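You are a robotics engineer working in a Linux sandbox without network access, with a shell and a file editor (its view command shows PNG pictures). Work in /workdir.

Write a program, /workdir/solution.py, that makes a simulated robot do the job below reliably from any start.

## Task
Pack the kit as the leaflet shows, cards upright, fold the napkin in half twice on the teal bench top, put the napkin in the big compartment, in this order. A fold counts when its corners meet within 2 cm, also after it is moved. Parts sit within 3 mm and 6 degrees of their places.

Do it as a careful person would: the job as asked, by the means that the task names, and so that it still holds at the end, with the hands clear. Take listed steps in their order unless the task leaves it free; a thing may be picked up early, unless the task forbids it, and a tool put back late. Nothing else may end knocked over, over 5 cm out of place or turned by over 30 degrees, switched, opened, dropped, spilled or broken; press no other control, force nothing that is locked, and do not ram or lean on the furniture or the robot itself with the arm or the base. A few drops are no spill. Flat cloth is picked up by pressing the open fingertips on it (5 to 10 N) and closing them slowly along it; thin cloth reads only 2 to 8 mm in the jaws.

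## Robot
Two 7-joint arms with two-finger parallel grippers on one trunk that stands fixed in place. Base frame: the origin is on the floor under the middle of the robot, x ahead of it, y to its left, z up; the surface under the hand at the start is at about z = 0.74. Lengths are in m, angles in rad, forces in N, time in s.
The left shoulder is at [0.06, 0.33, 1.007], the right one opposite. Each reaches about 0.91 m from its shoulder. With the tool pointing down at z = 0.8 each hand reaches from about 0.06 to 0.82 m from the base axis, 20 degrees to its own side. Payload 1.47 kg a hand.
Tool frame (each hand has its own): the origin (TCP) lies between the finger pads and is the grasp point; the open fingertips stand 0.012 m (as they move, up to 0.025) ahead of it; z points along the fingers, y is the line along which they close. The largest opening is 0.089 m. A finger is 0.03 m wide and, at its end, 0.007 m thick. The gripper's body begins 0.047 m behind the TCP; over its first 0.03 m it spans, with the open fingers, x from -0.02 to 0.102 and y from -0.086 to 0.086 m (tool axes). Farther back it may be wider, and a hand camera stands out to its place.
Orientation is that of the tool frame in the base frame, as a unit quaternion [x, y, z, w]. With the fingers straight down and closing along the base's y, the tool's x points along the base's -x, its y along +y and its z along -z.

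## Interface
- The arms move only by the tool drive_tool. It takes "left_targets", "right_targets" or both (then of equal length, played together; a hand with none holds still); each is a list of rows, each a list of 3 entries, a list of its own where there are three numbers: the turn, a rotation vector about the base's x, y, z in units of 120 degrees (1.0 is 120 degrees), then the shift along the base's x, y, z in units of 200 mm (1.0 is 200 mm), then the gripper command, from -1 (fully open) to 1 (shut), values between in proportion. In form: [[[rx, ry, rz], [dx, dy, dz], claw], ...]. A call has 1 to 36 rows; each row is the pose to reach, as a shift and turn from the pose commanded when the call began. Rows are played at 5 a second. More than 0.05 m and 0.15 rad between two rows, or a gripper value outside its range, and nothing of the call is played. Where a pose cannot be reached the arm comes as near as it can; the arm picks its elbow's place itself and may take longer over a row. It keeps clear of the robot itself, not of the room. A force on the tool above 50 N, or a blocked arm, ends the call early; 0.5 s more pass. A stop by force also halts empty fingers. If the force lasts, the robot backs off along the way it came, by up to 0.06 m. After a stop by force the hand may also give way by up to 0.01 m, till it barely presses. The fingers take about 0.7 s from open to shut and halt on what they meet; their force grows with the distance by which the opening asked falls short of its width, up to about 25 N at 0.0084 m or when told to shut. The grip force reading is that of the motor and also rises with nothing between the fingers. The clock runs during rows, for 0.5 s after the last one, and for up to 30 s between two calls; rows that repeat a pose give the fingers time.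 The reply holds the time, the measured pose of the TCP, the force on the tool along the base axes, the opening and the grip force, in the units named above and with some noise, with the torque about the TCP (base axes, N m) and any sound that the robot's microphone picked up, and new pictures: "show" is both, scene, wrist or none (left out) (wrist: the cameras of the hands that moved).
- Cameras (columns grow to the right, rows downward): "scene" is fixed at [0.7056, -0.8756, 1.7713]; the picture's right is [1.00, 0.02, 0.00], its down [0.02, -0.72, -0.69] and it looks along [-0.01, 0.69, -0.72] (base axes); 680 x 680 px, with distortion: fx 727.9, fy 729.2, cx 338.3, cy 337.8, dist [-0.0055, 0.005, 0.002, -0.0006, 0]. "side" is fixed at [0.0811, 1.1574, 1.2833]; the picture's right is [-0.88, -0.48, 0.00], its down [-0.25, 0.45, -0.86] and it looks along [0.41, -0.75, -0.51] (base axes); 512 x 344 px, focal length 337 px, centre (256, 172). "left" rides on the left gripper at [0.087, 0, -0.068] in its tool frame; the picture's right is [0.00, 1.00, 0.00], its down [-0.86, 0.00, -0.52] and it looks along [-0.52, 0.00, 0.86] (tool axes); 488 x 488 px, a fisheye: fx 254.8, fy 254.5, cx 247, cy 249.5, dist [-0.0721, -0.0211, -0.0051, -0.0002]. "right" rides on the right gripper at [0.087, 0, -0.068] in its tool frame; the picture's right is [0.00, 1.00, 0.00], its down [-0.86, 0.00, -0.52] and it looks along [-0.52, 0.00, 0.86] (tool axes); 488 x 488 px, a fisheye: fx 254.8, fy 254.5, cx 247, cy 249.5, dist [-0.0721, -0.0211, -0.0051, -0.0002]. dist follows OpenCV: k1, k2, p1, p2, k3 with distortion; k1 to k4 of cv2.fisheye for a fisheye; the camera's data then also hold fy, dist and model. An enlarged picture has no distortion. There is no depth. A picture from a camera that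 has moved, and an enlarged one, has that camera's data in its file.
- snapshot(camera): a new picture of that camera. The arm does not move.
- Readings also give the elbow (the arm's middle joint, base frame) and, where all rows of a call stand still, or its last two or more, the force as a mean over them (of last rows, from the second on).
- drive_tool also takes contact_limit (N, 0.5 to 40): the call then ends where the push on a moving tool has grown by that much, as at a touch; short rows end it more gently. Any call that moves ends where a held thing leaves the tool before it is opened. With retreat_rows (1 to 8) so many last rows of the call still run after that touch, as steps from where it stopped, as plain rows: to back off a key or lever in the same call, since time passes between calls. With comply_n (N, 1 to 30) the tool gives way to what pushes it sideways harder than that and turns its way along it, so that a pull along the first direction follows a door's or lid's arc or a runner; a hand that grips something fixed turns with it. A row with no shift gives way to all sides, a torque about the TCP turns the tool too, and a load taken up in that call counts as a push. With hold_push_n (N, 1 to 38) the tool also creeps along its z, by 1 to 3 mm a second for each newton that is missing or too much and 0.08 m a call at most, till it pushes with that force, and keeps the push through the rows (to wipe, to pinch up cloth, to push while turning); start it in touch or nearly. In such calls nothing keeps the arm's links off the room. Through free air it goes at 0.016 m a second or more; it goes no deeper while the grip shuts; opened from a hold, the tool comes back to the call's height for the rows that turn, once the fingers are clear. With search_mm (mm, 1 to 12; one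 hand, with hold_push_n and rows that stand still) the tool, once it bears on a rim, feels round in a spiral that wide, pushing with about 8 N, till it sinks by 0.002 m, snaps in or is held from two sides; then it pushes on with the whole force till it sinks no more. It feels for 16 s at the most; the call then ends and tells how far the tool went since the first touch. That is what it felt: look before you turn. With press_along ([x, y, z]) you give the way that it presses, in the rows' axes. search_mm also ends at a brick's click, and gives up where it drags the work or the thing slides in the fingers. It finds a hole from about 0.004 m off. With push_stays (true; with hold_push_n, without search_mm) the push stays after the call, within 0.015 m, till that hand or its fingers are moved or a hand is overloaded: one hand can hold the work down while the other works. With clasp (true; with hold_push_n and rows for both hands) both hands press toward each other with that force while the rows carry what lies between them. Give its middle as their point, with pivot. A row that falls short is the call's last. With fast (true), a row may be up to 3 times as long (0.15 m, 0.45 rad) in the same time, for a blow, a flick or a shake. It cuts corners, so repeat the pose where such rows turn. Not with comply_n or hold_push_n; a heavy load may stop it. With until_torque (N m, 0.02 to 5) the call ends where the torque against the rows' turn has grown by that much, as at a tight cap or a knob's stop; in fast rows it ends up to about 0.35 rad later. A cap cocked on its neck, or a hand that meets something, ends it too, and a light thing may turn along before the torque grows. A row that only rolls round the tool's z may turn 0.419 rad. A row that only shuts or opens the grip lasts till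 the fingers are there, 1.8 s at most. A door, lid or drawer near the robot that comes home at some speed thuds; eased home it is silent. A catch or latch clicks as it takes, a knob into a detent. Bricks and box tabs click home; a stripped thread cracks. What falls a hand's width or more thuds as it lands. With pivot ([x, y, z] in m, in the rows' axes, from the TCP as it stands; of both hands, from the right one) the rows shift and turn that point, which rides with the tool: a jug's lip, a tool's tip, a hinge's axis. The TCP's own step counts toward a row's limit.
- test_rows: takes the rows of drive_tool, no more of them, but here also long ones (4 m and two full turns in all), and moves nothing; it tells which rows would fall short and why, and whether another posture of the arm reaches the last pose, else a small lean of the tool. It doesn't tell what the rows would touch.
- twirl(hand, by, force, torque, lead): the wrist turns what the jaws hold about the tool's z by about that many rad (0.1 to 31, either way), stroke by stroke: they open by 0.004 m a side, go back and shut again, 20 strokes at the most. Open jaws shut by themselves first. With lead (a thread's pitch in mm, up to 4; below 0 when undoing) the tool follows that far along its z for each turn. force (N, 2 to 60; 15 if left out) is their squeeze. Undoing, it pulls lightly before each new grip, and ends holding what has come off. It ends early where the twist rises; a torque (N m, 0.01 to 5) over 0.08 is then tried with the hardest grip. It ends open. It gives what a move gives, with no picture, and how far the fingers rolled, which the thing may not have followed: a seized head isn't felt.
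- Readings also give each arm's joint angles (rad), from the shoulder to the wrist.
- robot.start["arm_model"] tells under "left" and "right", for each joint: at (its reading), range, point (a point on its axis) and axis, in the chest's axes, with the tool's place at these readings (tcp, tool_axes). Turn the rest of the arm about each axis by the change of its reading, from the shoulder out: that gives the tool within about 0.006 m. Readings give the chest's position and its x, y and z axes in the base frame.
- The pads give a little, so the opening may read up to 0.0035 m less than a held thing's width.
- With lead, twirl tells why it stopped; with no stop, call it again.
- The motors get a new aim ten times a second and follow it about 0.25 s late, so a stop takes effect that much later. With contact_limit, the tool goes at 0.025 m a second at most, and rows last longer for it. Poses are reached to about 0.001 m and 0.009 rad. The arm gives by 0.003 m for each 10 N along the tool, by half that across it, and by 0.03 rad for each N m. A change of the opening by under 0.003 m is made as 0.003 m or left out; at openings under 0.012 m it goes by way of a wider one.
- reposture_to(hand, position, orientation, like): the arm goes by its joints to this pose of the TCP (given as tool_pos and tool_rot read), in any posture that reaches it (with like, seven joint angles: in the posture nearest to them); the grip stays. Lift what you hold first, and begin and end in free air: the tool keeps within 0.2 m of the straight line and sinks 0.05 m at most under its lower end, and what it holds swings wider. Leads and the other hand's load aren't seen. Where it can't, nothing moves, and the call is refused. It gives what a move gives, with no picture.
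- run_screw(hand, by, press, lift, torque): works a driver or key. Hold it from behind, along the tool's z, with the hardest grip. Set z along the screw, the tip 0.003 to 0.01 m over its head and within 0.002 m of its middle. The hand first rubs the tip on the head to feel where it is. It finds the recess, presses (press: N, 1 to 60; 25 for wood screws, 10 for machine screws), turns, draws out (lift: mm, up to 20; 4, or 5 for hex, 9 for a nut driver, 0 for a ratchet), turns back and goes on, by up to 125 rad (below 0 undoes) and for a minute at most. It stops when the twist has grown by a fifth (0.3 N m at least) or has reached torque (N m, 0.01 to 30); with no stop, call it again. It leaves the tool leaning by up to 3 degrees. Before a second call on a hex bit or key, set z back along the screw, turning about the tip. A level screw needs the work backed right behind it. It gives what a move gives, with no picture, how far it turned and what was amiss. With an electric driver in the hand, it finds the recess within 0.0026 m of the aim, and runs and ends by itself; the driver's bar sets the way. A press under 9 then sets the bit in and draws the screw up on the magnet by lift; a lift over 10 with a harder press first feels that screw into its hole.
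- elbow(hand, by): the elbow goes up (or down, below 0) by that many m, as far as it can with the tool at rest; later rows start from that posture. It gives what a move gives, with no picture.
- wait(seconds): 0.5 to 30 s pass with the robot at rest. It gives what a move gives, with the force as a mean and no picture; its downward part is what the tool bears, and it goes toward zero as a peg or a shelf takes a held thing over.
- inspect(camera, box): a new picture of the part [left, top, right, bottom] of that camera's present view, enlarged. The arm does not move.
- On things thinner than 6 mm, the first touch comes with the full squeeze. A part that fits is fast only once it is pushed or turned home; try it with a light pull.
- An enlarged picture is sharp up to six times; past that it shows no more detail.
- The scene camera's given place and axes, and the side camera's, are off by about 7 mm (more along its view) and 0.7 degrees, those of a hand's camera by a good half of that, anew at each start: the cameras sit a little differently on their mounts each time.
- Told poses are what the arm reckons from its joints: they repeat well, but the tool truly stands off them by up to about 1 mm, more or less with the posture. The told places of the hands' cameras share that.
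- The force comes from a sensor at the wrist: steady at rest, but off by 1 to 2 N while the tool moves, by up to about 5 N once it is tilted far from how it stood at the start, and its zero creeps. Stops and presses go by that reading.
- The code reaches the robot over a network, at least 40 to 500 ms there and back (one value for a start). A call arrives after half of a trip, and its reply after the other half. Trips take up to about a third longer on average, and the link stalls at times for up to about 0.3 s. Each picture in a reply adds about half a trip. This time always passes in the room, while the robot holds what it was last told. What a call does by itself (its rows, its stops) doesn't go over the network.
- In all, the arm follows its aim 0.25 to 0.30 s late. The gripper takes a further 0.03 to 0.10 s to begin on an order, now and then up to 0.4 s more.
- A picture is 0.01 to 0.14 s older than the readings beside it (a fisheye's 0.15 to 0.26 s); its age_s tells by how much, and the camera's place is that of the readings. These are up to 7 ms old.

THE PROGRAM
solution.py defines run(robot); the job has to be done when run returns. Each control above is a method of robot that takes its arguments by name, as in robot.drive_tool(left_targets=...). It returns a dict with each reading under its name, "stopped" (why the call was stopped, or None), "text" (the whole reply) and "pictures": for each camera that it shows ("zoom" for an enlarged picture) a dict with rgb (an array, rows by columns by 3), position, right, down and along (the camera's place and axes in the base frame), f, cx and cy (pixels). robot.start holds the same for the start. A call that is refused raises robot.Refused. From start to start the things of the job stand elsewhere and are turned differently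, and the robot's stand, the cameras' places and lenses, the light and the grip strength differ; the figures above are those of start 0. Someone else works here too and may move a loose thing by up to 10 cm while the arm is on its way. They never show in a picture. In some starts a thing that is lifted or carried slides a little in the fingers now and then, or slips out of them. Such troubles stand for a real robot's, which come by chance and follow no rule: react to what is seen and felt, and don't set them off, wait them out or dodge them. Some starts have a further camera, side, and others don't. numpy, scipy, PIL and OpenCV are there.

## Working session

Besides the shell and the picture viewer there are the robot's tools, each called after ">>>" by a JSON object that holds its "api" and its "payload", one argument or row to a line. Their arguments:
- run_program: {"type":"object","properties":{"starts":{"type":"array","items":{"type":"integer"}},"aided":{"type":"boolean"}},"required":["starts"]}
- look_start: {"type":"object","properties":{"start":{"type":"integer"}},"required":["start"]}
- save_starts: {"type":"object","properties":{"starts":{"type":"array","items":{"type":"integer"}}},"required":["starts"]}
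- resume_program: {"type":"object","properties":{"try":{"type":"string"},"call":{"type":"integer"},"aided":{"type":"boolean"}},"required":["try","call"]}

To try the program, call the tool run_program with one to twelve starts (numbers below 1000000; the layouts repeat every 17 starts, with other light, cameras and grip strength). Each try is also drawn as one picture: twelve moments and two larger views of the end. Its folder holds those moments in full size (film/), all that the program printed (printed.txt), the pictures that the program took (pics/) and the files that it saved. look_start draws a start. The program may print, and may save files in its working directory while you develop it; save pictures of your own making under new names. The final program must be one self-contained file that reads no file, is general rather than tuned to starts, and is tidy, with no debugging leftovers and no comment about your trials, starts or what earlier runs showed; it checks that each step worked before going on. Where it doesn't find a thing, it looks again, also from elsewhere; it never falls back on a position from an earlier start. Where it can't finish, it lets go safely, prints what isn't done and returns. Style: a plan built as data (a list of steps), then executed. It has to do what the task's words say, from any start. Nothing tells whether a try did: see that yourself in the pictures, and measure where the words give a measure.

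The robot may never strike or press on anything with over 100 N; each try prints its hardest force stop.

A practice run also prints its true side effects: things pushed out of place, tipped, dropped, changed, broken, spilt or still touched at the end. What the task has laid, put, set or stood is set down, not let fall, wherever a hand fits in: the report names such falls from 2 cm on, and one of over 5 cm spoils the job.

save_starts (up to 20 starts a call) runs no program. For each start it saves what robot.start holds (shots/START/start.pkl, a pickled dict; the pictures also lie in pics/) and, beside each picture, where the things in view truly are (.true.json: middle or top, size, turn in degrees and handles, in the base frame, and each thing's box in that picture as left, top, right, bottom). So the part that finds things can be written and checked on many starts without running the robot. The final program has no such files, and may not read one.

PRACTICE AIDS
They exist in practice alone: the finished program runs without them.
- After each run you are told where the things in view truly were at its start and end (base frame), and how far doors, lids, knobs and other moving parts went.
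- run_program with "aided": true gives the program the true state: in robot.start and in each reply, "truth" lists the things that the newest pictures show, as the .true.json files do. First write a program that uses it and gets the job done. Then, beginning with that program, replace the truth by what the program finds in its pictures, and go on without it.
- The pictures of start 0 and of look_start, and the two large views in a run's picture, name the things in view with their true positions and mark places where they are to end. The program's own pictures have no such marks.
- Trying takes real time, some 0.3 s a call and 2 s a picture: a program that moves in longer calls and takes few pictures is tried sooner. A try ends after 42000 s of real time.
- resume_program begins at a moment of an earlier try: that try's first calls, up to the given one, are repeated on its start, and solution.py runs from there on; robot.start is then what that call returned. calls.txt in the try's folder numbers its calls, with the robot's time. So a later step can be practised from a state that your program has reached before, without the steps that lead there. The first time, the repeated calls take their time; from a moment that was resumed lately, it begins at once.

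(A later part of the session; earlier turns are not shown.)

```bash
cd /workdir && cat dev/p6_pack.py
```

```text
# ---------------------------------------------------------------- packing

# Where the camera stands to look over the parts: x, y from the box, yaw and tilt in degrees.
SURVEYS = (((0.36, -0.27, 0, 10), (0.52, -0.36, 0, 17), (0.64, -0.2, 0, 23), (0.79, -0.3, 0, 31)),
           ((0.72, -0.42, -20, 25), (0.84, -0.1, 20, 35), (0.55, 0.0, 20, 15), (0.33, -0.42, -30, 8)))


class Hold:
    """A part in the fingers, with its pose in the tool frame.

    Later changes are measured against how it looked when it was gripped, so that errors of its model drop out.
    A card between the pads shows only its edge, so it is felt rather than looked at.
    """

    def __init__(self, hand, part, place):
        self.hand, self.part, self.width, self.pose = hand, part, hand.width, hand.pose.inv() @ place
        self.edge_on, self.clear = self.width < 0.01, 1.0
        if self.edge_on:
            square = turn(np.cross(self.pose.R[:, 1], [0, np.sign(self.pose.R[1, 1]), 0]))
            self.pose = Pose(self.pose.p * [1, 0, 1], square @ self.pose.R)
        elif place.stands:
            view = self.look()
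            self.pose = view.tcp.inv() @ locate(part, [view], place, (0.002, 0.001, 0.0007),
                                                lean=0.01 * bool(part.rest))[0]
            self.seen, self.clear = self.match(view, self.pose, (0.001, 0.0005, 0.003), (0.001, 0.0007))

    @property
    def place(self):
        return self.hand.pose @ self.pose

    def keep(self, stopped):
        """Passes on why a move stopped, unless the part is gone."""
        if 'left the tool' in (stopped or '') or self.hand.width < 0.5 * self.width:
            raise Slipped(f'the {self.part.name} slipped out of the fingers')
        return stopped

    def move(self, *places, **options):
        return self.keep(self.hand.move(*[place @ self.pose.inv() for place in places], **options))

    def sink(self, level, limit):
        """Lowers the part's foot toward a height till it meets so much force; gives the height it is at."""
        self.move(self.place.at_height(level), pace=0.006, contact_limit=limit)
        return self.place.p[2]

    def look(self):
        points = self.pose(self.part.cloud)
        return self.hand.look(self.hand.pose(points[points[:, 0] > -0.06]), pad=10)

    def match(self, view, start, freedom, reaches):
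        """Fits the outline, free by so much to sink, to shift level and to turn between the pads."""
        def moved(x):
            return Pose(x[0] * down + x[1] * np.cross([0, 1, 0], down) + [0, x[2], 0], turn([x[3], x[4], x[5]])) @ start

        def outline(eye):
            rows = self.part.outline(eye)
            return rows[rows[:, 2] > RACK] if self.part.rest else rows

        down, eye = -view.tcp.R[2], view.tcp.inv() @ view.eye
        spread = [*freedom[:2], 0.0005, 0.001, freedom[2], 0.001]
        x, met, count = fit([(view, gripper_mask(view), outline, lambda x: moved(x).inv() @ eye)], spread, reaches)
        return moved(x), met * (count > 12)

    def check(self):
        """Looks whether the part has slid or turned in the fingers; tells if it was made out."""
        view = self.look()
        down = -view.tcp.R[2]
        tries = [self.match(view, self.seen + drop * down, (0.01, 0.0001, 0.001), (0.002, 0.001, 0.0007))
                 for drop in (0, 0.004, 0.008, 0.013, 0.018)]
        seen, met = max(tries, key=lambda found: found[1])
        sunk = met  # dev
        if met < self.clear - 0.12:
            starts = [Pose(drop * down, turn([0, pitch, 0])) @ self.seen
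                      for drop in (0, 0.006, 0.012, 0.018) for pitch in (0, -0.08, 0.08, -0.16, 0.16)]
            tries = [self.match(view, start, (0.01, 0.01, 0.2), (0.004, 0.002, 0.001, 0.0007)) for start in starts]
            turned = max(tries, key=lambda found: found[1])
            seen, met = turned if turned[1] > met + 0.14 else (seen, met)
        say(' held', (seen.p - self.seen.p) @ view.tcp.R.T * 1000, turn_of(seen.R @ self.seen.R.T) * 1000, self.clear, sunk, met)
        made_out = met > min(0.6, 0.75 * self.clear)
        if made_out:
            self.pose, self.seen = seen @ self.seen.inv() @ self.pose, seen
        return made_out


class Packer:
    """Keeps track of the box and the parts, and sets the parts into their seats."""

    def __init__(self, rig):
        self.rig, self.box, self.racks = rig, None, []
        self.parts = {part.name: part for part in kit()}

    def others(self, part=None):
        return [other for other in self.parts.values() if other is not part and other.pose]

    def room(self, part):
        clouds = [other.pose(other.cloud) for other in self.others(part)]
        return Room(self.box, np.vstack([self.box(BOX_CLOUD), *self.racks, *clouds]))

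    def place_box(self, box):
        self.box = box
        for part in self.parts.values():
            if part.packed:
                part.pose = box @ part.seat

    def spot_box(self, hand):
        """Takes the box's pose from a wide picture, if that shows it."""
        box = find_box(hand.look(), self.box, [part.seat(part.cloud) for part in self.parts.values() if part.packed])
        say(' spot', find_box.met, box and self.box and (self.box.inv() @ box).p * 1000)
        self.place_box(box or self.box)
        return box

    def seek_box(self, hand):
        spots = [(0.58, 0.1 * hand.side), (0.6, -0.1 * hand.side), (0.45, 0), (0.7, 0.2 * hand.side)]
        for x, y in [self.box.p[:2], *spots] if self.box else spots:
            hand.go(viewpoint([x, y, BENCH], -0.3 * hand.side, rad(20), 0.45), hold=2)
            if self.spot_box(hand):
                return
        raise Trouble('the box is not to be seen')

    def calibrate(self, name):
        """Works out how the hand's camera really sits, from views of the box and of the fingers."""
        hand = getattr(self.rig, name)
        self.rig.other(hand).park()
        for _ in range(3):
            self.seek_box(hand)
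            views, azimuth = [], hand.arm.azimuth(self.box.p)
            for yaw, tilt, distance, x in ((0, 31, 0.36, -0.04), (-45, 15, 0.3, -0.05), (45, 15, 0.3, -0.05),
                                           (0, 45, 0.3, 0.08), (0, 20, 0.22, -0.02)):
                hand.move(viewpoint(self.box([x, 0, 0.02]), azimuth + rad(yaw), rad(tilt), distance), hold=2)
                views.append(hand.look(self.box(BOX_CLOUD)))
            hand.grip(0.06)
            fingers = hand.look(hand.pose(corners([-0.015, -0.04, -0.01], [0.015, 0.04, 0.025])))
            hand.grip(OPEN)
            fix, box, met = solve_mount(views, fingers, self.box)
            say(name, 'cal', fix * 1000, met)
            if met > 0.5:
                hand.fix = fix
                return self.place_box(box)
        raise Trouble(f'the {name} camera cannot be calibrated')

    def survey(self, anew=False):
        """Looks over the bench till every unpacked part is found; anew, from all places and for fallen ones too."""
        hand, views = self.rig.right, []
        parts = [part for part in self.parts.values() if not part.packed]
        self.rig.left.park()
        for spots in [sum(SURVEYS, ())] if anew else SURVEYS:
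            for x, y, yaw, tilt in spots:
                hand.go(hand.arm.eased(overhead([x, self.box.p[1] + y, BENCH], rad(yaw), 0.33, rad(tilt))))
                hand.grip(OPEN)
                views.append(hand.look())
            missing = spot_parts(parts, views, self.room(None), anew)
            say('survey', [part.name for part in missing], [part.name for part in parts if part.pose and not part.pose.stands])
            if not missing:
                self.racks = self.racks or [part.pose(part.rack) for part in parts if part.rest]
                return
        raise Trouble('not found: ' + ', '.join(part.name for part in missing))

    def approach(self, part, take):
        """Takes the hand over the part and looks at it closely; tells if it is where it was expected."""
        hand, expected = take.hand, part.pose
        self.rig.other(hand).park()
        hand.grip(take.opening + 0.03)
        stations, views = [hand.arm.eased(take.tool + 0.06 * UP, 0.005)], []
        if take.width < 0.01:
            aside = part.pose.R[:, 1] * np.sign(part.pose.R[:, 1] @ (hand.arm.shoulder - part.pose.p))
            stations.insert(0, hand.arm.eased((take.tool + 0.12 * aside).at_height(CRUISE)))
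        for station in stations:
            dev_stopped = hand.go(station, hold=3)
            views.append(hand.look(part.pose(part.cloud), pad=14))
        reaches = (0.004, 0.003, 0.002, 0.001, 0.0007)
        pose, met = locate_near(part, views, part.pose, reaches, self.others(part), 0.01 * bool(part.rest))
        say(' pre', dev_stopped, (expected.inv() @ pose).p * 1000, np.degrees(wrap(pose.yaw - expected.yaw)), met)
        if met < 0.5:
            self.survey(anew=True)
            return False
        part.pose = pose
        return expected.gap(pose)[0] < 0.005 and expected.gap(pose)[1] < 0.1

    def take(self, part, take, place):
        """Grips the part, which has been found at this place; gives the hold, or None."""
        hand, grip = take.hand, place @ take.pose.inv() @ take.tool
        hand.grip(take.opening)
        stopped = hand.move(grip + 0.03 * UP, grip, pace=0.02, contact_limit=4)
        if not stopped or hand.pose.gap(grip)[0] < 0.002:
            hand.grip(0)
            if abs(hand.width - take.width) < 0.003:
                hold = Hold(hand, part, place)
                say(' grip', hand.width - take.width, ((hand.pose @ hold.pose).p - place.p) * 1000, hold.clear)
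                if hold.clear > 0.4:
                    return hold
        say(' NO GRIP', stopped, hand.width)
        hand.grip(take.opening)
        hand.move(hand.pose + 0.06 * UP, pace=0.02)
        return None

    def carry(self, hold, goal):
        """Takes the part over its goal, just high enough to pass over what stands in between."""
        hand, start, points = hold.hand, hold.place, self.room(hold.part).points
        way = (goal.p - start.p)[:2]
        shares = np.clip((points[:, :2] - start.p[:2]) @ way / (way @ way + 1e-9), 0, 1)
        radius = norm(hold.part.cloud[:, :2], axis=1).max()
        aside = norm(points[:, :2] - start.p[:2] - shares[:, None] * way, axis=1) - radius
        foot = max(BENCH + 0.06, points[aside < 0.03, 2].max(initial=0) + 0.02,
                   points[aside < 0.15, 2].max(initial=0) - 0.025)
        hold.move(start.at_height(max(start.p[2], min(foot, start.p[2] + 0.02))), pace=0.012)
        stations = hand.route(goal @ hold.pose.inv(),
                              foot + hand.pose.p[2] - hold.place.p[2] if start.stands else CRUISE)
        hold.keep(hand.travel(stations, 0.035))
        hold.keep(hand.move(stations[-1], hold=1))

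    def sight_box(self, hold, seat):
        """Takes the box's pose anew as this hand sees it over the seat, and follows the box if it has been moved."""
        for _ in range(3):
            view = hold.hand.look(self.box(seat(corners([-0.1, -0.1, 0.016], [0.1, 0.1, 0.016]))))
            lumps = [other.pose(other.cloud) for other in self.others(hold.part)] + [hold.place(hold.part.cloud)]
            hidden = cv2.dilate(cover(view, lumps, gripper_mask(view)), np.ones((5, 5)))
            x, met, count = fit([(view, hidden, box_outline, lambda x: self.box.nudged(x).inv() @ view.eye)],
                                [0.003, 0.003, 0.001, 0.0005, 0.0005, 0.02], (0.005, 0.003, 0.002, 0.001, 0.0007))
            say(' box', x * 1000, met, count)
            if met > 0.5 and count > 12:
                self.place_box(self.box.nudged(flat(x[[0, 1, 5]])))
                return
            hold.keep(hold.hand.move(hold.hand.arm.eased(hold.hand.pose + 0.15 * UP), hold=2))
            self.spot_box(hold.hand)
            self.carry(hold, self.box @ seat)
        raise Trouble('the box is not to be made out')

    def tamp(self, hold, seat):
        """Presses a card's edge on the box's near wall, to level it in the fingers and tell how low it hangs."""
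        wall = self.box @ Pose([-0.1617, seat.p[1], RIM], seat.R)
        self.carry(hold, wall)
        dev_level = hold.sink(wall.p[2] - 0.004, 12)
        say(' tamp', (dev_level - wall.p[2]) * 1000)
        hold.pose = hold.hand.pose.inv() @ hold.place.at_height(wall.p[2])
        self.carry(hold, self.box @ seat)

    def lower(self, hold, goal):
        """Lowers the part into its seat, circling under a light push if it meets the edge; tells if it went in."""
        hand, part, floor = hold.hand, hold.part, goal.p[2]
        mouth, target = part.socket - part.drop, floor - 0.004 * (not part.drop)
        for k in range(4):
            stopped = hold.move(goal + (mouth + 0.012 - 0.0015 * k) * UP, pace=0.015, hold=1, contact_limit=4)
            if stopped or abs((goal.inv() @ hold.place)(part.sole) - part.sole)[:, :2].max() < 0.0005:
                break
        heights = [hold.sink(target, 2) - floor]
        for radius in (0.0012, 0.0012, 0.0018, 0.0024):
            if heights[-1] > 0.55 * mouth:
                middle = (goal @ hold.pose.inv()).at_height(hand.pose.p[2])
                circle = [middle + radius * heading(goal.yaw + k * np.pi / 4) for k in range(2, 11)]
                hold.keep(hand.play(circle + [middle], hold_push_n=2 if mouth > 0.02 else 3, press_along=[0, 0, -1]))
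                heights.append(hold.place.p[2] - floor)
        if 0.001 < heights[-1] < mouth - 0.002:
            heights.append(hold.sink(target, 7) - floor)
        say(' lower', k, np.array(heights) * 1000, (goal.inv() @ hold.place).p[:2] * 1000)
        if heights[-1] < 0.0045 or heights[0] - heights[-1] > max(mouth - 0.003, 0.008):
            if hold.edge_on or not part.rest or hold.check() and norm((goal.inv() @ hold.place).p[:2]) < 0.004:
                return True
        hold.move(hold.place.at_height(floor + mouth + 0.025), pace=0.01)
        return False

    def insert(self, hold, seat):
        """Tries to seat the part, unless it is a container that is held uncertainly; tells if it went in."""
        self.carry(hold, self.box @ seat)
        for attempt in range(5 if hold.part.rest else 2):
            if hold.edge_on and attempt:
                self.tamp(hold, seat)
            if not (hold.edge_on or hold.check() or hold.part.rest):
                break
            self.sight_box(hold, seat)
            probe(self, hold.part, hold.hand, hold.pose)
            if self.lower(hold, self.box @ seat):
                return True
        if hold.part.rest:
            raise Trouble(f'the {hold.part.name} does not go into its seat')
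        return False

    def set_down(self, hold, place):
        self.carry(hold, place)
        hold.move(place + 0.03 * UP, pace=0.025)
        hold.sink(place.p[2] - 0.008, 3)

    def straighten(self, hand, part, top):
        """Nudges a card that leans in its slot upright, between fingers that do not quite grip it."""
        hand.grip(0.016)
        hand.move(top + -0.012 * UP, pace=0.01, hold=1)
        self.rig.grip([hand], part.thickness + 0.0025, rows=4)
        hand.grip(0.016)

    def sits(self, hand, part):
        """Tells if the part stands where it was set: a card by a touch on its top, a container by a look."""
        if part.rest:
            top = part.pose(part.height * UP)
            yaw = hand.arm.azimuth(top) + wrap(part.pose.yaw - hand.arm.azimuth(top), np.pi)
            tap = hand.arm.eased(tips_at(top, yaw, 0.0, 0))
            hand.grip(0)
            hand.move(tap + 0.025 * UP)
            probe(self, part, None, None)
            touched = hand.move(tap + -0.007 * UP, pace=0.006, contact_limit=5)
            excess = hand.pose(corners([-0.015, 0, fingertip(0)], [0.015, 0, fingertip(0)]))[:, 2].min() - top[2]
            hand.move(tap + 0.008 * UP)
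            if touched and part.socket < 0.02:
                self.straighten(hand, part, tap)
            hand.move(hand.pose + 0.04 * UP, pace=0.02)
            say(' tap', bool(touched), excess * 1000)
            probe(self, part, None, None)
            return bool(touched) and abs(excess - 0.001) < 0.004
        for swing in (-0.6, 0.6, None):
            view = hand.look(part.pose(part.cloud), pad=10)
            seen, met = locate(part, [view], part.pose, (0.003, 0.002, 0.001), self.others(part), part.socket)
            say(' sits', (part.pose.inv() @ seen).p * 1000, met)
            if met > 0.4 and seen.gap(part.pose)[0] < 0.004:
                return True
            if swing:
                yaw = hand.arm.azimuth(part.pose.p) + swing
                hand.go(hand.arm.eased(viewpoint(part.pose(part.height * UP), yaw, rad(20), 0.22)), hold=3)
        return False

    def plan(self, part):
        """The part's next goal in the box's frame, with the stances to take it and to set it there.

        A container that cannot go straight to its seat is stood in the big compartment; if it lies
        awkwardly for that, it is first laid across the compartment.
        """
        detour = 100 if norm((self.box.inv() @ part.pose)(part.height / 2 * UP) - BAY) < 0.06 else 10
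        if part.pose.stands:
            ways = [(0, part.seat + part.drop * UP, 0)] + [(2 * detour, Pose(BAY), 0)] * (not part.rest)
        else:
            goals = [(0, Pose(BAY))] + [(detour, upright(BAY, yaw) @ part.fallen) for yaw in (0, np.pi)]
            ways = [(extra + 15 * abs(skew), goal, skew) for skew in rad([0, 20, -20, 38, -38])
                    for extra, goal in goals]
        best, least = None, np.inf
        for extra, goal, skew in ways:
            if extra < least:
                take, put, cost = choose(self.rig.hands, part, self.box @ goal, self.room(part), skew)
                if cost + extra < least:
                    best, least = (goal, take, put), cost + extra
        if not best:
            raise Trouble(f'no hand can take the {part.name} to its seat')
        say(part.name, least, describe(best[1]), '|', describe(best[2]), best[0].p[0])
        return best

    def advance(self, part):
        """Takes the part to its next goal, or back to where it was if it does not go into its seat."""
        goal, take, put = self.plan(part)
        hand, expected = take.hand, part.pose
        if not self.approach(part, take):
            return
        place = part.pose @ expected.inv() @ take.pose
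        hold = self.take(part, take, place)
        if not hold:
            return
        if goal.gap(part.seat)[0] > 0.02:
            self.set_down(hold, put.pose)
            part.pose = self.box @ goal
        elif self.insert(hold, self.box.inv() @ put.pose):
            part.pose, part.packed = self.box @ part.seat, True
        else:
            self.set_down(hold, place)
        hand.grip(put.opening if part.packed else take.width + 0.008)
        hand.move(hand.arm.eased(hand.pose + 0.06 * UP, 0.003), pace=0.02, hold=1)
        if part.packed and not self.sits(hand, part):
            part.packed = False
            raise Slipped(f'the {part.name} has not stayed in its seat')

    def pack(self, name):
        part = self.parts[name]
        for _ in range(10):
            try:
                self.advance(part)
            except Slipped as slipped:
                print(f'Looking again: {slipped}.')
                self.survey(anew=True)
            if part.packed:
                return
        raise Trouble(f'the {name} cannot be packed')
```

```bash
cd /workdir && cat dev/p0_base.py dev/p1_hand.py
```

```text
"""Packs the pickling kit as its leaflet shows, folds the napkin twice and lays it in the big compartment.

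Everything is found with the hand cameras, which are first calibrated on the box. make_plan lists the steps.
"""
from functools import cached_property

import cv2
import numpy as np
from scipy.spatial.transform import Rotation

HANDS = ('left', 'right')
BENCH = 0.74
MM = 0.001
UP = np.array([0.0, 0.0, 1.0])
EYE = np.array([0.087, 0.0, -0.068])      # the hand camera in the tool frame
GAZE = np.array([-0.516, 0.0, 0.857])     # its line of sight
OPEN = 0.0887
CRUISE = BENCH + 0.2                      # the TCP's least height on its way
rad = np.radians
norm = np.linalg.norm


class Trouble(Exception):
    """A step that cannot be finished."""


class Slipped(Trouble):
    """What was held has left the fingers."""


class Moved(Trouble):
    """A thing is no longer where it was seen."""


# ---------------------------------------------------------------- geometry

def turn(vector):
    return cv2.Rodrigues(np.array(vector, float))[0]


def turn_of(matrix):
    return Rotation.from_matrix(matrix).as_rotvec()


def wrap(angle, period=2 * np.pi):
    return (angle + period / 2) % period - period / 2


def heading(angle):
    return np.array([np.cos(angle), np.sin(angle), 0.0])


def bearing(vector):
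    return np.arctan2(vector[1], vector[0])


def unit(vectors):
    return vectors / (norm(vectors, axis=-1, keepdims=True) + 1e-12)


class Pose:
    """A place and an attitude; pose @ other chains two, pose(points) maps points."""

    def __init__(self, p=(0, 0, 0), R=np.eye(3)):
        self.p, self.R = np.array(p, float), np.array(R, float)

    def __matmul__(self, other):
        return Pose(self(other.p), self.R @ other.R)

    def __call__(self, points):
        return np.asarray(points, float) @ self.R.T + self.p

    def __add__(self, shift):
        return Pose(self.p + shift, self.R)

    def inv(self):
        return Pose(-self.p @ self.R, self.R.T)

    def nudged(self, x):
        """Shifted by x[:3] and turned by x[3:], both in its own axes."""
        return self @ Pose(x[:3], turn(x[3:6]))

    def at_height(self, z):
        return Pose([self.p[0], self.p[1], z], self.R)

    def toward(self, other, share):
        return Pose(self.p + share * (other.p - self.p), turn(share * turn_of(other.R @ self.R.T)) @ self.R)

    def gap(self, other):
        return norm(other.p - self.p), norm(turn_of(other.R @ self.R.T))

    @property
    def yaw(self):
        return bearing(self.R[:, 0])

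    @property
    def stands(self):
        return self.R[2, 2] > 0.9


def upright(p, yaw=0.0):
    return Pose(p, turn([0, 0, yaw]))


def tool(p, yaw, tilt=0.0):
    """A tool pose: the camera stands out toward yaw, and the fingers lean that way by tilt."""
    return Pose(p, turn([0, 0, yaw]) @ turn([0, -tilt, 0]) @ np.diag([1.0, -1.0, -1.0]))


def viewpoint(target, yaw, tilt, distance):
    """The tool pose whose camera looks straight at the target."""
    R = tool(target, yaw, tilt).R
    return Pose(np.asarray(target) - R @ (GAZE * distance + EYE), R)


def overhead(target, yaw, height, tilt=0.17):
    """The tool pose whose camera stands straight over the target."""
    R = tool(target, yaw, tilt).R
    return Pose(np.asarray(target) + height * UP - R @ EYE, R)


def corners(low, high):
    return np.array([[x, y, z] for x in (low[0], high[0]) for y in (low[1], high[1]) for z in (low[2], high[2])])


# ---------------------------------------------------------------- cameras

class View:
    """A picture, its lens, and the poses of the camera and of the hand that took it."""

    def __init__(self, data, hand=None, tcp=None, width=OPEN):
        self.rgb = data['rgb']
        u, _, vt = np.linalg.svd(np.array([data['right'], data['down'], data['along']], float).T)
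        self.told = self.eye = Pose(data['position'], u @ vt)
        self.f = np.array([data['f'], data.get('fy', data['f'])])
        self.c = np.array([data['cx'], data['cy']]) - 0.5
        self.model, self.k = data.get('model'), data.get('dist')
        self.hand, self.tcp, self.width = hand, tcp, width

    def bend(self, angle):
        a2 = angle * angle
        return angle * (1 + a2 * (self.k[0] + a2 * (self.k[1] + a2 * (self.k[2] + a2 * self.k[3]))))

    def project(self, points, eye=None):
        eye = eye or self.eye
        local = (np.asarray(points, float) - eye.p) @ eye.R
        xy, z = local[..., :2], local[..., 2:]
        if self.model == 'fisheye':
            r = norm(xy, axis=-1, keepdims=True) + 1e-12
            return xy / r * self.bend(np.minimum(np.arctan2(r, z), 1.35)) * self.f + self.c
        return xy / np.maximum(z, 1e-4) * self.f + self.c

    def inside(self, pixels, margin=3):
        ok = (pixels.min(-1) > margin) & (pixels[..., 0] < self.rgb.shape[1] - 1 - margin)
        ok &= pixels[..., 1] < self.rgb.shape[0] - 1 - margin
        return ok & (norm(pixels - self.c, axis=-1) < 236 - margin) if self.model == 'fisheye' else ok


def sample(image, pixels):
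    """The image's values at an array of pixel positions."""
    flat = np.clip(pixels, -9, 9000).reshape(-1, 2).astype(np.float32)
    count = len(flat)
    flat = np.concatenate([flat, np.zeros((-count % 1024 or 1024, 2), np.float32)]).reshape(-1, 1024, 2)
    values = cv2.remap(image, flat, None, cv2.INTER_LINEAR)
    return values.reshape(-1, *image.shape[2:])[:count].reshape(*pixels.shape[:-1], *image.shape[2:])


# ---------------------------------------------------------------- arms

class Linkage:
    """The joints of one arm, to tell which poses it reaches and in which posture."""

    def __init__(self, model, chest):
        self.zero = np.array(model['at'])
        self.limits = np.array(model['range'])
        self.points = chest(model['point'])
        self.axes = unit(np.array(model['axis'])) @ chest.R.T
        self.tcp = chest @ Pose(model['tcp'], np.array(model['tool_axes']).T)
        self.shoulder = self.points[0]

    def forward(self, joints):
        """The tool's pose, and the points and axes of the joints."""
        R, p, points, axes = np.eye(3), np.zeros(3), [], []
        for point, axis, angle in zip(self.points, self.axes, joints - self.zero):
            points.append(R @ point + p)
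            axes.append(R @ axis)
            R = R @ turn(axis * angle)
            p = points[-1] - R @ point
        return Pose(p, R) @ self.tcp, np.array(points), np.array(axes)

    def spare(self, pose):
        """How much reach is left at this pose, with the wrist on the shoulder's side."""
        way = self.shoulder - pose([0, 0, -0.247])
        along = way @ pose.R[:, 2]
        return 0.649 - np.hypot(along, norm(way - along * pose.R[:, 2]) - 0.076)

    def azimuth(self, point):
        return bearing(np.asarray(point) - self.shoulder)

    def eased(self, pose, spare=0.015):
        """The pose, leaning about the fingertips away from the shoulder as far as the reach needs."""
        tips, leaning = pose([0, 0, 0.023]), pose
        axis = heading(self.azimuth(pose.p) - np.pi / 2)
        for angle in np.arange(0.01, 0.9, 0.01):
            if self.spare(leaning) >= spare:
                break
            leaning = Pose(tips, turn(angle * axis)) @ (pose + -tips)
        return leaning

    def swing(self, pose):
        """How far the hand is turned from pointing its camera away from the shoulder."""
        return wrap(pose.yaw - self.azimuth(pose.p))

    def posture(self, pose):
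        """Joint angles for the pose with the elbow up and the wrist unflipped, or None."""
        start = self.azimuth(pose.p)
        joints = np.array([start * self.axes[0, 2], 0.2, 0, 1.6, 0, 1.2, -self.swing(pose)])
        weights = np.array([1, 1, 0.6, 1, 0.6, 1, 1.5])
        for step in range(70):
            now, points, axes = self.forward(joints)
            error = np.concatenate([pose.p - now.p, 0.3 * turn_of(pose.R @ now.R.T)])
            if step > 35 and norm(error) < 1e-4:
                inside = (joints > self.limits[:, 0] + 0.12) & (joints < self.limits[:, 1] - 0.12)
                return joints if inside.all() else None
            J = np.vstack([np.cross(axes, now.p - points).T, 0.3 * axes.T]) * weights
            inverse = J.T @ np.linalg.inv(J @ J.T + 2e-4 * np.eye(6))
            wish = -0.3 * joints * [0, 0, 1, 0, 1, 0, 0] * (step < 35)
            change = weights * (inverse @ (error - J @ wish) + wish)
            joints = joints + change * min(1, 0.3 / (abs(change).max() + 1e-9))
        return None


def claw_for(width):
    return float(np.clip(1 - 2 * width / 0.0893, -1, 1))


def easing(count):
    shares = np.arange(1, count + 1) / count
    return shares - 0.2 * np.sin(2 * np.pi * shares) / (2 * np.pi)


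def between(start, goals, pace, arm=0.2):
    """Poses from start through the goals, at most pace apart, easing in and out of each leg."""
    poses = []
    for goal in goals:
        length, angle = start.gap(goal)
        count = int(np.ceil(1.2 * max(length / pace, angle / min(0.14, pace / arm), 1e-6)))
        poses += [start.toward(goal, share) for share in easing(count)]
        start = goal
    return poses


def row(start, pose, claw):
    return [(turn_of(pose.R @ start.R.T) / rad(120)).tolist(), ((pose.p - start.p) / 0.2).tolist(), float(claw)]


class Hand:
    """One arm with its gripper and camera."""

    def __init__(self, rig, name):
        start = rig.robot.start
        self.rig, self.robot, self.name = rig, rig.robot, name
        chest = Pose(start['chest position'], np.array(start['chest axes']).T)
        self.arm = Linkage(start['arm_model'][name], chest)
        self.side = 1 if name == 'left' else -1
        self.rest = tool([0.4, 0.6 * self.side, 1.05], 0.6 * self.side, 0.1)
        self.claw = -1.0
        self.lens = View(start['pictures'][name])
        self.mount = self.pose.inv() @ self.lens.told
        self.fix = np.zeros(6)

    def read(self, what):
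        return np.array(self.rig.reading[f'{self.name}_{what}'])

    @property
    def pose(self):
        return Pose(self.read('tool_pos'), Rotation.from_quat(self.read('tool_rot')).as_matrix())

    @property
    def width(self):
        return float(self.read('gripper_width'))

    def play(self, poses, claws=None, **options):
        return self.rig.play({self: poses}, {self: claws} if claws is not None else {}, **options)

    def move(self, *goals, pace=0.045, hold=0, **options):
        return self.play(between(self.pose, goals, pace) + [goals[-1]] * hold, **options)

    def route(self, goal, height=CRUISE):
        """Three stations to the goal: up clear of the bench, half way round, and over the goal."""
        first, last = (pose.at_height(max(pose.p[2], height)) for pose in (self.pose, goal))
        half = first.toward(last, 0.5)
        swings = self.arm.swing(first), self.arm.swing(last)
        if abs(swings[0] - swings[1]) > 2:
            half = tool(half.p, self.arm.azimuth(half.p) + np.mean(swings))
        return [self.arm.eased(pose) for pose in (first, half, last)]

    def travel(self, stations, pace=0.045):
        """Goes through the stations in short legs, and undoes any twist that the upper arm gathers on the way."""
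        for station in stations:
            start = self.pose
            count = int(start.gap(station)[0] / 0.22) + 1
            for k in range(count):
                pose = self.arm.eased(start.toward(station, (k + 1) / count))
                stopped = self.move(pose, pace=pace)
                if self.wound and 'left the tool' not in (stopped or ''):
                    stopped = self.unwind(pose)
                if stopped and 'out of reach' not in stopped:
                    return stopped
        return stopped

    def go(self, goal, hold=0):
        """Takes the empty hand to the goal over the tops of things."""
        self.travel(self.route(goal))
        return self.move(goal, hold=hold)

    @property
    def wound(self):
        joints = self.read('joint angles')
        return abs(joints[2]) > (1.0 if joints[1] < 0.3 else 1.6) or abs(joints[4]) > 2.1

    def unwind(self, goal):
        """Rises, takes a plain posture well over the goal, and comes down on it."""
        high = self.arm.eased(goal.at_height(max(goal.p[2], BENCH + 0.27)))
        self.move(self.arm.eased(self.pose.at_height(high.p[2])))
        before = self.read('joint angles')  # dev
        dev_ok = self.reposture(high)
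        say(' UNWIND', self.name, dev_ok, np.degrees(before).round(), np.degrees(self.read('joint angles')).round())
        return self.move(high, goal)

    def grip(self, width):
        """Sets the opening; a width of 0 squeezes with the full force."""
        return self.rig.grip([self], width)

    def reposture(self, pose):
        joints = self.arm.posture(pose)
        if joints is None:
            return False
        try:
            self.rig.note(self.robot.reposture_to(
                hand=self.name, position=pose.p.tolist(), like=joints.tolist(),
                orientation=Rotation.from_matrix(pose.R).as_quat().tolist()))
        except self.robot.Refused:
            return False
        return True

    def park(self):
        if self.pose.gap(self.rest)[0] > 0.02:
            self.go(self.rest)

    def look(self, points=None, pad=5):
        """A new picture from this hand: the whole fisheye, or enlarged round the points."""
        if points is None:
            data = self.rig.note(self.robot.snapshot(camera=self.name))['pictures'][self.name]
        else:
            pixels = self.lens.project(points, (self.pose @ self.mount).nudged(self.fix))
            middle = np.clip((pixels.min(0) + pixels.max(0)) / 2, 60, 428)
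            half = np.clip(np.ptp(pixels, axis=0).max() / 2 + pad, 30, 150)
            box = np.clip([middle - half, middle + half], 0, 488).ravel().astype(int).tolist()
            data = self.rig.note(self.robot.inspect(camera=self.name, box=box))['pictures']['zoom']
        view = View(data, self, None, self.width)
        view.tcp = view.told @ self.mount.inv()
        view.eye = view.told.nudged(self.fix)
        return view


class Rig:
    """The robot with its latest readings."""

    def __init__(self, robot):
        self.robot, self.reading = robot, dict(robot.start)
        self.left, self.right = self.hands = [Hand(self, name) for name in HANDS]

    def other(self, hand):
        return self.left if hand is self.right else self.right

    def note(self, reply):
        self.reading.update(reply)
        return reply

    def play(self, paths, claws, **options):
        """Drives each hand through its poses, one a row; tells why that ended early, if it did."""
        starts = {hand: hand.pose for hand in paths}
        steps = {hand: [(starts[hand], hand.claw)] for hand in paths}
        for k, poses in enumerate(zip(*paths.values())):
            gaps = np.array([steps[hand][-1][0].gap(pose) for hand, pose in zip(paths, poses)])
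            count = int((gaps / [0.049, 0.147]).max()) + 1
            for hand, pose in zip(paths, poses):
                last, claw = steps[hand][-1][0], claws[hand][k] if hand in claws else hand.claw
                steps[hand] += [(last.toward(pose, (j + 1) / count), claw) for j in range(count)]
        for first in range(1, max(map(len, steps.values())), 36):
            rows = {}
            for hand in paths:
                part = steps[hand][first:first + 36]
                rows[hand.name + '_targets'] = [row(starts[hand], pose, claw) for pose, claw in part]
                starts[hand], hand.claw = part[-1]
            reply = self.note(self.robot.drive_tool(**rows, **options))
            short = [str(value) for key, value in reply.items() if 'out of reach' in key]
            if reply['stopped'] or short:
                return reply['stopped'] or 'out of reach: ' + short[0]
        return None

    def move(self, goals, pace=0.045, hold=0, **options):
        """Moves the hands together, each through its own list of goals."""
        paths = {hand: [hand.pose] for hand in goals}
        for leg in zip(*goals.values()):
            count = max(len(between(paths[hand][-1], [goal], pace)) for hand, goal in zip(goals, leg))
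            for hand, goal in zip(goals, leg):
                paths[hand] += [paths[hand][-1].toward(goal, share) for share in easing(count)]
        return self.play({hand: path[1:] + path[-1:] * hold for hand, path in paths.items()}, {}, **options)

    def go(self, goals, hold=0):
        """Takes the hands to their goals over the tops of things."""
        return self.move({hand: hand.route(goal) + [goal] for hand, goal in goals.items()}, hold=hold)

    def grip(self, hands, width, rows=2):
        return self.play({hand: [hand.pose] * rows for hand in hands},
                         {hand: [claw_for(width)] * rows for hand in hands})

    def carry(self, grips, frames):
        """Takes the hands along with a moving frame, in which grips gives their poses."""
        return self.play({hand: [hand.arm.eased(frame @ grip) for frame in frames] for hand, grip in grips.items()}, {})

    def wake(self):
        for hand in self.hands:
            hand.reposture(hand.rest)

    def withdraw(self):
        """Sets down whatever the hands still hold, lets go of it, and parks them."""
        holding = [hand for hand in self.hands if hand.claw > 0.95 and hand.width > 0.001]
        if holding:
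            drop = min(hand.pose.p[2] for hand in holding) - BENCH - 0.03
            self.move({hand: [hand.pose + -max(drop, 0.001) * UP] for hand in holding}, pace=0.006, contact_limit=4)
        for hand in holding:
            hand.grip(min(hand.width + 0.012, OPEN))
        for hand in self.hands:
            hand.park()
```

```bash
cd /workdir && cat dev/p3_kit.py; cat dev/plan_t.py dev/tplan.py dev/pk.py dev/full.py dev/pack_only.py; ls runs | tail -12; ls runs/099_start123
```

```text
# ---------------------------------------------------------------- the kit

# Colours as ranges of redness, blueness and brightness relative to the bench top.
GREEN = ((0.0, 0.2), (-0.8, -0.38), (-0.1, 0.7))
YELLOW = ((0.38, 0.55), (-1.1, -0.55), (0.2, 0.8))
RED = ((0.85, 1.5), (-0.42, -0.12), (-0.35, 0.3))
BLACK = ((0.28, 0.4), (-0.05, 0.03), (-0.95, -0.25))
WHITE = ((0.22, 0.34), (-0.03, 0.04), (0.7, 1.1))
IVORY = ((0.27, 0.37), (-0.14, -0.07), (0.0, 0.9))
WOOD = ((0.4, 0.53), (-0.3, -0.19), (-0.15, 0.7))
GOLD = ((0.42, 0.58), (-0.92, -0.62), (-0.55, 0.35))
AMBER = ((0.56, 0.9), (-0.6, -0.14), (-0.8, 0.05))
FOREST = ((-0.16, 0.08), (-0.23, -0.14), (-0.95, 0.1))
PAPER = ((0.22, 0.37), (-0.14, 0.04), (0.0, 1.1))
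WALNUT = ((0.4, 0.56), (-0.18, -0.07), (-0.8, -0.15))
DILL = ((0.04, 0.15), (-0.65, -0.24), (-0.45, 0.3))
MUSTARD = ((0.39, 0.53), (-0.85, -0.42), (-0.2, 0.6))
CHILLI = ((0.8, 1.25), (-0.25, 0.0), (-0.5, 0.35))
PEPPER = ((0.23, 0.35), (-0.03, 0.05), (-0.9, -0.2))
BLUE = ((-0.05, 0.15), (0.3, 0.5), (-0.35, 0.3))
LABEL = ((0.26, 0.36), (-0.11, 0.0), (0.4, 1.0))

# The box's frame: x runs toward the holes, y to the left, and z starts on the bench.
FLOOR, TRAY, RIM, LEDGE = 0.006, 0.0222, 0.036, 0.0175
BACK_ROW, FRONT_ROW, PITCH = 0.1442, 0.0883, 0.053
HOLES = ([(BACK_ROW, (1.5 - k) * PITCH, r) for k, r in enumerate((0.021, 0.021, 0.019, 0.0175))]
         + [(FRONT_ROW, (1.5 - k) * PITCH, 0.016) for k in range(4)])
SLOT_LINE = -0.1729
SLOTS = ((0.0359, 0.0916, 0.004), (-0.0577, 0.0495, 0.005))     # middle, length, width
GUIDE_LINE = 0.0555
BAY = np.array([-0.055, 0.0, FLOOR])                            # the middle of the big compartment
RACK = 0.016                                                    # the height of the cards' racks on the bench
BOX_PATCHES = [(0.03, (*WOOD[:2], (-1.0, 0.9)), (0.346, 0.236))]


def box_rows():
    far, near, half, wall = 0.18, -0.1656, 0.11775, 0.0075
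    rows = [ring([x, y, TRAY], r, 1) for x, y, r in HOLES]
    for x, out in ((far, 1), (near, -1)):
        rows += [edge([x, -0.114, RIM], [x, 0.114, RIM], [out, 0, 0], -1, 0.006),
                 edge([x - out * wall, -0.105, RIM], [x - out * wall, 0.105, RIM], [-out, 0, 0], -1, 0.006)]
    for out in (-1, 1):
        rows += [edge([near + 0.004, out * half, z], [far - 0.004, out * half, z], [0, out, 0], sign, 0.006)
                 for z, sign in ((RIM, -1), (0, 0))]
        for y, length, width in SLOTS:
            x, end = SLOT_LINE + out * width / 2, y + out * length / 2
            rows += [edge([x, y - length / 2 + 0.002, LEDGE], [x, y + length / 2 - 0.002, LEDGE],
                          [out, 0, 0], 1, 0.003),
                     edge([SLOT_LINE - 0.001, end, LEDGE], [SLOT_LINE + 0.001, end, LEDGE], [0, out, 0], 1, 0.0006)]
    return np.vstack(rows)


BOX_ROWS = box_rows()


def box_outline(eye):
    """The box's edges that stand out from this place: its silhouette, holes and slots."""
    points, sight = BOX_ROWS[:, :3], eye.p - BOX_ROWS[:, :3]
    at_rim = points + sight * ((RIM - points[:, 2]) / sight[:, 2])[:, None]
    facing = (sight * BOX_ROWS[:, 6:9]).sum(1)
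    rim = (points[:, 2] == RIM) & (facing < -0.005 * (BOX_ROWS[:, 7] == 0))
    foot = (points[:, 2] == 0) & (facing >= 0)
    hole = (points[:, 2] == TRAY) & (at_rim[:, 0] < 0.170) & (abs(at_rim[:, 1]) < 0.108)
    slot = (points[:, 2] == LEDGE) & (at_rim[:, 0] < -0.1675)
    return BOX_ROWS[rim | foot | hole | slot]


def finger_rows(width):
    """The edges of the fingers against the background, in the tool frame."""
    half, tip = width / 2, 0.0187
    rows = []
    for s in (-1, 1):
        rows += [edge([0.015, s * (half + 0.007), tip - 0.014], [0.015, s * (half + 0.007), tip - 0.001],
                      [0, s, 0], 1, 0.0006),
                 edge([0.015, s * (half + 0.0026), tip], [0.015, s * (half + 0.0064), tip], [0, 0, 1], 1, 0.0002)]
    return np.vstack(rows)


def flat(x):
    """A change of (x, y, yaw) as a nudge of a pose."""
    return [x[0], x[1], 0, 0, 0, x[2]]


def find_box(view, last, contents):
    """The box's pose from one wide picture, or None. Its contents, as clouds in its frame, hide some of its edges."""
    best, mask = (0.45, None), gripper_mask(view)
    blobs = Chart([view], (0.2, -0.55), (1.0, 0.45), 0.005).guesses(BOX_PATCHES, 2)
    guesses = [pose.nudged(flat([x, y, yaw])).nudged(flat([-0.007, 0, 0]))
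               for pose, _ in blobs for x in (0, -0.015, 0.015) for y in (0, -0.015, 0.015) for yaw in (0, np.pi)]
    for guess in [last] + [guess for guess in guesses if guess.gap(last)[1] < 1] if last else guesses:
        hidden = cover(view, map(guess, contents), mask.copy())
        term = (view, hidden, box_outline, lambda x: guess.nudged(flat(x)).inv() @ view.eye.nudged(x[3:]))
        x, met, count = fit([term], [0.01, 0.01, 0.05] + [0.003] * 6, (0.012, 0.008, 0.005, 0.003))
        if met > best[0] and count > (100 if contents else 150):
            best = (met, guess.nudged(flat(x)))
        if best[0] > (0.55 if guess is last else 0.7):
            break
    find_box.met = best[0]  # dev
    return best[1]


def solve_mount(views, finger_view, box):
    """The camera's offset from its told place, the box's pose, and how well both outlines were met."""
    def box_eye(k, view):
        return lambda x: box.nudged([*x[6:9], 0, 0, x[9]]).inv() @ view.told.nudged(x[:6] + x[10 + 6 * k:16 + 6 * k])

    spread = [0.005] * 3 + [0.007] * 3 + [0.01, 0.01, 0.0005, 0.03] + ([0.0003] * 3 + [0.0004] * 3) * len(views)
    terms = [(view, gripper_mask(view), box_outline, box_eye(k, view)) for k, view in enumerate(views)]
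    x, _, _ = fit(terms, spread, (0.009, 0.007, 0.005, 0.003, 0.002))
    rows, clear = finger_rows(finger_view.width), np.zeros(finger_view.rgb.shape[:2], np.uint8)
    mount = finger_view.tcp.inv() @ finger_view.told
    terms.append((finger_view, clear, lambda eye: rows, lambda x: mount.nudged(x[:6])))
    x, met, _ = fit(terms, spread, (0.003, 0.002, 0.0015, 0.001), x)
    fingers_met = fit([(finger_view, clear, lambda eye: rows, lambda _: mount.nudged(x[:6]))], [1], [0.001])[1]
    return x[:6], box.nudged([*x[6:8], 0, 0, 0, x[9]]), min(met, fingers_met)
from lib import *
class Rb: pass
def mkrig(s):
    r=Rb(); r.start=pickle.load(open(f'/workdir/shots/{s}/start.pkl','rb')); return Rig(r)
def mkpk(s):
    T=truth(s); pk=Packer(mkrig(s)); pk.box=tbox(T)
    for p in pk.parts.values():
        t=T[TN[p.name]]; p.pose=upright([*t['centre'][:2],BENCH+p.rest], rad(t['yaw'])*(p.rest>0))
    return pk,T
if __name__=='__main__':
  for s in range(17):
    pk,T=mkpk(s); out=[]
    for p in pk.parts.values():
        t0=time.time()
        try:
            t,u,f=pk.plan(p); out.append(f"{t.hand.name[0]}{choose.cost:.0f}{'' if f else '!'}")
            if not f: p.pose=u.pose; t,u,f=pk.plan(p); out[-1]+=f'{choose.cost:.0f}'
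        except Trouble: out.append('NONE')
        p.packed=True; pk.place_box(pk.box)
    print(s,*out)
import sys; sys.path.insert(0,'/workdir/dev')
from lib import *
class Fake:
    def __init__(s, n): s.start = pickle.load(open(f'/workdir/shots/{n}/start.pkl', 'rb'))
def scene(n, upto):
    rig = Rig(Fake(n)); pk = Packer(rig); T = truth(n); pk.box = tbox(T)
    for k, p in enumerate(pk.parts.values()):
        t = T[TN[p.name]]; p.pose = upright([*t['centre'][:2], BENCH + p.rest], rad(t['yaw']))
        if p.rest and hasattr(pk, 'note_racks'): pass
    if hasattr(pk, 'find_parts'): pk.racks = [p.pose(p.rack) for p in pk.parts.values() if p.rest]
    for p in list(pk.parts.values())[:upto]: p.packed = True
    pk.place_box(pk.box); return rig, pk
def desc(s):
    if s is None: return '-'
    j = s.hand.arm.posture(s.tool); R = s.tool.R
    return f'{s.hand.name[0]} w{s.width*1000:.0f} sw{np.degrees(s.hand.arm.swing(s.tool)):.0f} t{np.degrees(np.arcsin(R[2,0])):.0f} r{np.degrees(np.arcsin(R[2,1])):.0f} j{np.degrees(j[2:]).round().astype(int).tolist()}'
if __name__ == '__main__':
    for n, k, xy in ((4, 7, (0.876, -0.207)), (3, 3, (0.5, -0.36))):
        rig, pk = scene(n, k); part = list(pk.parts.values())[k]; room = pk.room(part)
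        for where, base in (('far', upright([*xy, BENCH])), ('bay', pk.box @ Pose(BAY))):
            for yaw in range(0, 360, 45):
                start = base @ upright(0 * UP, rad(yaw)) @ part.fallen; t0 = time.time()
                a, b, c = choose(rig.hands, part, start, pk.box @ Pose(BAY), room)
                o = f'{n} {where} cap{(yaw + 90) % 360} {c:.0f} {desc(a)} | {desc(b)} {time.time() - t0:.0f}s'
                if c > 25:
                    a, b, c = choose(rig.hands, part, start, pk.box @ upright(BAY, np.pi) @ part.fallen, room); o += f' LAY {c:.0f} {desc(a)}'
                print(o)
TN={'divider':'box divider','garlic bulb':'garlic bulb','salt pot':'salt pot','vinegar bottle':'vinegar bottle','tamper':'wooden tamper','dill jar':'dill seed jar','mustard jar':'mustard seed jar','chilli jar':'chilli flake jar','peppercorn jar':'peppercorn jar','gift card':'gift card','price ticket':'kit price ticket'}
SAID = []
def say(*a):
    f = lambda v: f'{v:.4f}' if isinstance(v, float) and 0 < abs(v) < 0.01 else f'{v:.2f}' if isinstance(v, float) else np.array2string(v, precision=1, floatmode='fixed', separator=',').replace(' ', '') if isinstance(v, np.ndarray) else str(v)
    SAID.append(f'{len(LOG):3d} ' + ' '.join(map(f, a))); open('said.txt', 'w').write('\n'.join(SAID) + '\n')
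def probe(pk, part, hand, held):
    r = pk.rig.reading
    if hand is None:
        if 'truth' in r and TN[part.name] in things(r): t = things(r)[TN[part.name]]; say('  true-placed', (np.array(t['centre']) - part.pose([0, 0, part.height / 2])) * 1000, 'tilt', t['tilt'])
        return
    LOG[-1]['held'] = (held.p, held.R); LOG[-1]['part'] = part.name
    if 'truth' in r and TN[part.name] in things(r):
        t = things(r)[TN[part.name]]; c = (hand.pose @ held)([0, 0, part.height / 2])
        say('  true-believed', (np.array(t['centre']) - c) * 1000, 'tilt', t['tilt'])

def aftermath(pk):
    rig = pk.rig; rig.note(rig.robot.wait(seconds=2))
    for h in rig.hands: h.look()
    r = rig.note(rig.robot.snapshot(camera='scene')); LOG.append(dict(rgb=r['pictures']['scene']['rgb'], tag='scene'))
_note = Rig.note
def note(self, reply):
    import sys
    f = max(norm(reply.get(h + '_contact_force', [0])) for h in HANDS)
    s = reply.get('stopped')
    if f > 22 or s and 'touch' not in s[:60] and 'contact' not in s[:80]:
        fr, names = sys._getframe(1), []
        while fr and len(names) < 6: names.append(fr.f_code.co_name); fr = fr.f_back
        say('  STOP', round(f), str(s)[:110], '<'.join(names))
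    return _note(self, reply)
Rig.note = note
def describe(s):
    j = s.hand.arm.posture(s.tool); R = s.tool.R
    return f'{s.hand.name[0]} w{s.width*1000:.0f}+{(s.opening-s.width)*1000:.0f} sw{np.degrees(s.hand.arm.swing(s.tool)):.0f} t{np.degrees(np.arcsin(R[2,0])):.0f} r{np.degrees(np.arcsin(R[2,1])):.0f} j' + ','.join(map(str, np.degrees(j[3:]).round().astype(int)))
def C(rig): return np.array(things(rig.reading)['napkin']['own_corners'])
def has(rig): return 'truth' in rig.reading and 'napkin' in things(rig.reading)
def rectify(v, f, w, h, cell=0.0005, z=0.002):
    xs = np.arange(-w / 2, w / 2, cell); ys = np.arange(h / 2, -h / 2, -cell)
    return sample(v.rgb, v.project(f(np.stack([*np.meshgrid(xs, ys), np.full((len(ys), len(xs)), z)], -1))))
def state(rig, tag, along, across=None):
    if not has(rig): return
    c = C(rig); across = -np.cross(UP, along) if across is None else across; ints = lambda v: str((np.array(v) * 1000).round().astype(int).tolist()).replace(' ', '')
    pairs = [norm(c[i] - c[j]) for i in range(4) for j in range(i)]
    if min(pairs) > 0.2: return say(tag, 'open', ints(c[:, :2]))
    if max(pairs) > 0.2:
        a = unit((c[0] + c[3] - c[1] - c[2]) * [1, 1, 0]); b = -UP if tag == 'hang' else np.cross(UP, a)
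        return say(tag, 'STRIP lower-top A', ints([(c[3] - c[0]) @ a, (c[3] - c[0]) @ b]), 'B', ints([(c[2] - c[1]) @ a, (c[2] - c[1]) @ b]))
    d = (c - c[1])[[2, 3, 0]]
    say(tag, 'SQUARE along', ints(d @ along), 'across', ints(d @ across), 'MAX', round(max(pairs) * 1000), things(rig.reading)['napkin']['lies_open'], round(rig.reading['clock']))
def peek(who, tag, what):
    if isinstance(who, Rig):
        if tag in SHOTS:
            h = min(who.hands, key=lambda h: h.pose.p[2] - 0.02 * h.side); TAG[0] = 'p'; h.look(h.pose(corners([0.01, -0.045, -0.01], [0.025, 0.045, 0.045])), pad=5); TAG[0] = ''
        if tag == 'hang' and has(who):
            d = (C(who) - pair_frame(who).p)[[1, 2, 3, 0]] * 1000; say('HANG fwd', (d @ what).round(), 'len', -d[:, 2].round(), 'z', round((pair_frame(who).p[2] - BENCH) * 1000))
        return state(who, tag, -UP if tag == 'hang' else -what, np.cross(UP, what))
    if tag == 'stowed':
        LOG.append(dict(rgb=rectify(what, who.packer.box @ Pose(BAY), 0.24, 0.24), tag='rect')); return state(who.rig, tag, -who.packer.box.R[:, 0])
    f = who.cloth.facing(rad(25)); big = who.cloth.sides(0).max() > 0.2
    LOG.append(dict(rgb=rectify(what, f, 0.38 if big else 0.22, 0.38 if who.cloth.sides(0).min() > 0.2 else 0.22), tag='rect'))
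    x = f.R[:, 0]
    if has(who.rig) and not big:
        d = C(who.rig).mean(0) - f.p; x = max([-f.R[:, 0], f.R[:, 1]], key=lambda a: d @ a - np.cross(UP, a) @ d)
    state(who.rig, tag, x)
def aftermath(rig):
    rig.note(rig.robot.wait(seconds=2))
    r = rig.note(rig.robot.snapshot(camera='scene')); LOG.append(dict(rgb=r['pictures']['scene']['rgb'], tag='scene'))
SKIP = ()
def run(robot):
    rig = Rig(robot); packer = Packer(rig); folder = Folder(rig, packer); failed = False
    try:
        for name, action, arguments in make_plan(rig, packer, folder):
            if name.startswith(SKIP) or failed and name.startswith('pack'): continue
            say('==', name, round(rig.reading['clock']))
            try: carry_out(action, arguments)
            except (Trouble, robot.Refused) as e:
                print('TROUBLE', name, e); say('TROUBLE', e); aftermath(rig); rig.withdraw(); failed = True
                if not name.startswith('pack'): break
            if name.startswith('calibrate'): say('fix', str([(h.fix * 1000).round(3).tolist() for h in rig.hands]), str(packer.box.p.round(4).tolist()), str(round(packer.box.yaw, 4)))
        pass
    finally: dump()

SHOTS = ('tipped', 'pinched', 'ironed', 'landed')
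CAMS = {}
def zoom(rig, point, half=0.16, cam='scene', tag='z'):
    d = rig.robot.snapshot(camera=cam)['pictures'][cam] if cam not in CAMS else CAMS[cam]; CAMS[cam] = d
    v = View(d); px = v.project(np.array(point)); h = half * v.f[0] / norm(np.array(point) - v.eye.p)
    b = np.clip([px - h, px + h], 0, np.array(d['rgb'].shape[1::-1])).ravel().astype(int).tolist()
    try: r = rig.robot.inspect(camera=cam, box=b); LOG.append(dict(rgb=r['pictures']['zoom']['rgb'], tag=tag))
    except rig.robot.Refused: pass
SHOTS = ()
SKIP = ("find the napkin", "fold", "tighten", "put", "find the box again", "smooth", "see that")
098_start39
098_start40
098_start41
098_start42
099_start121
099_start122
099_start123
099_start124
099_start125
099_start126
099_start127
099_start128
calls.txt
film
film.png
pics
printed.txt
solution.py
```

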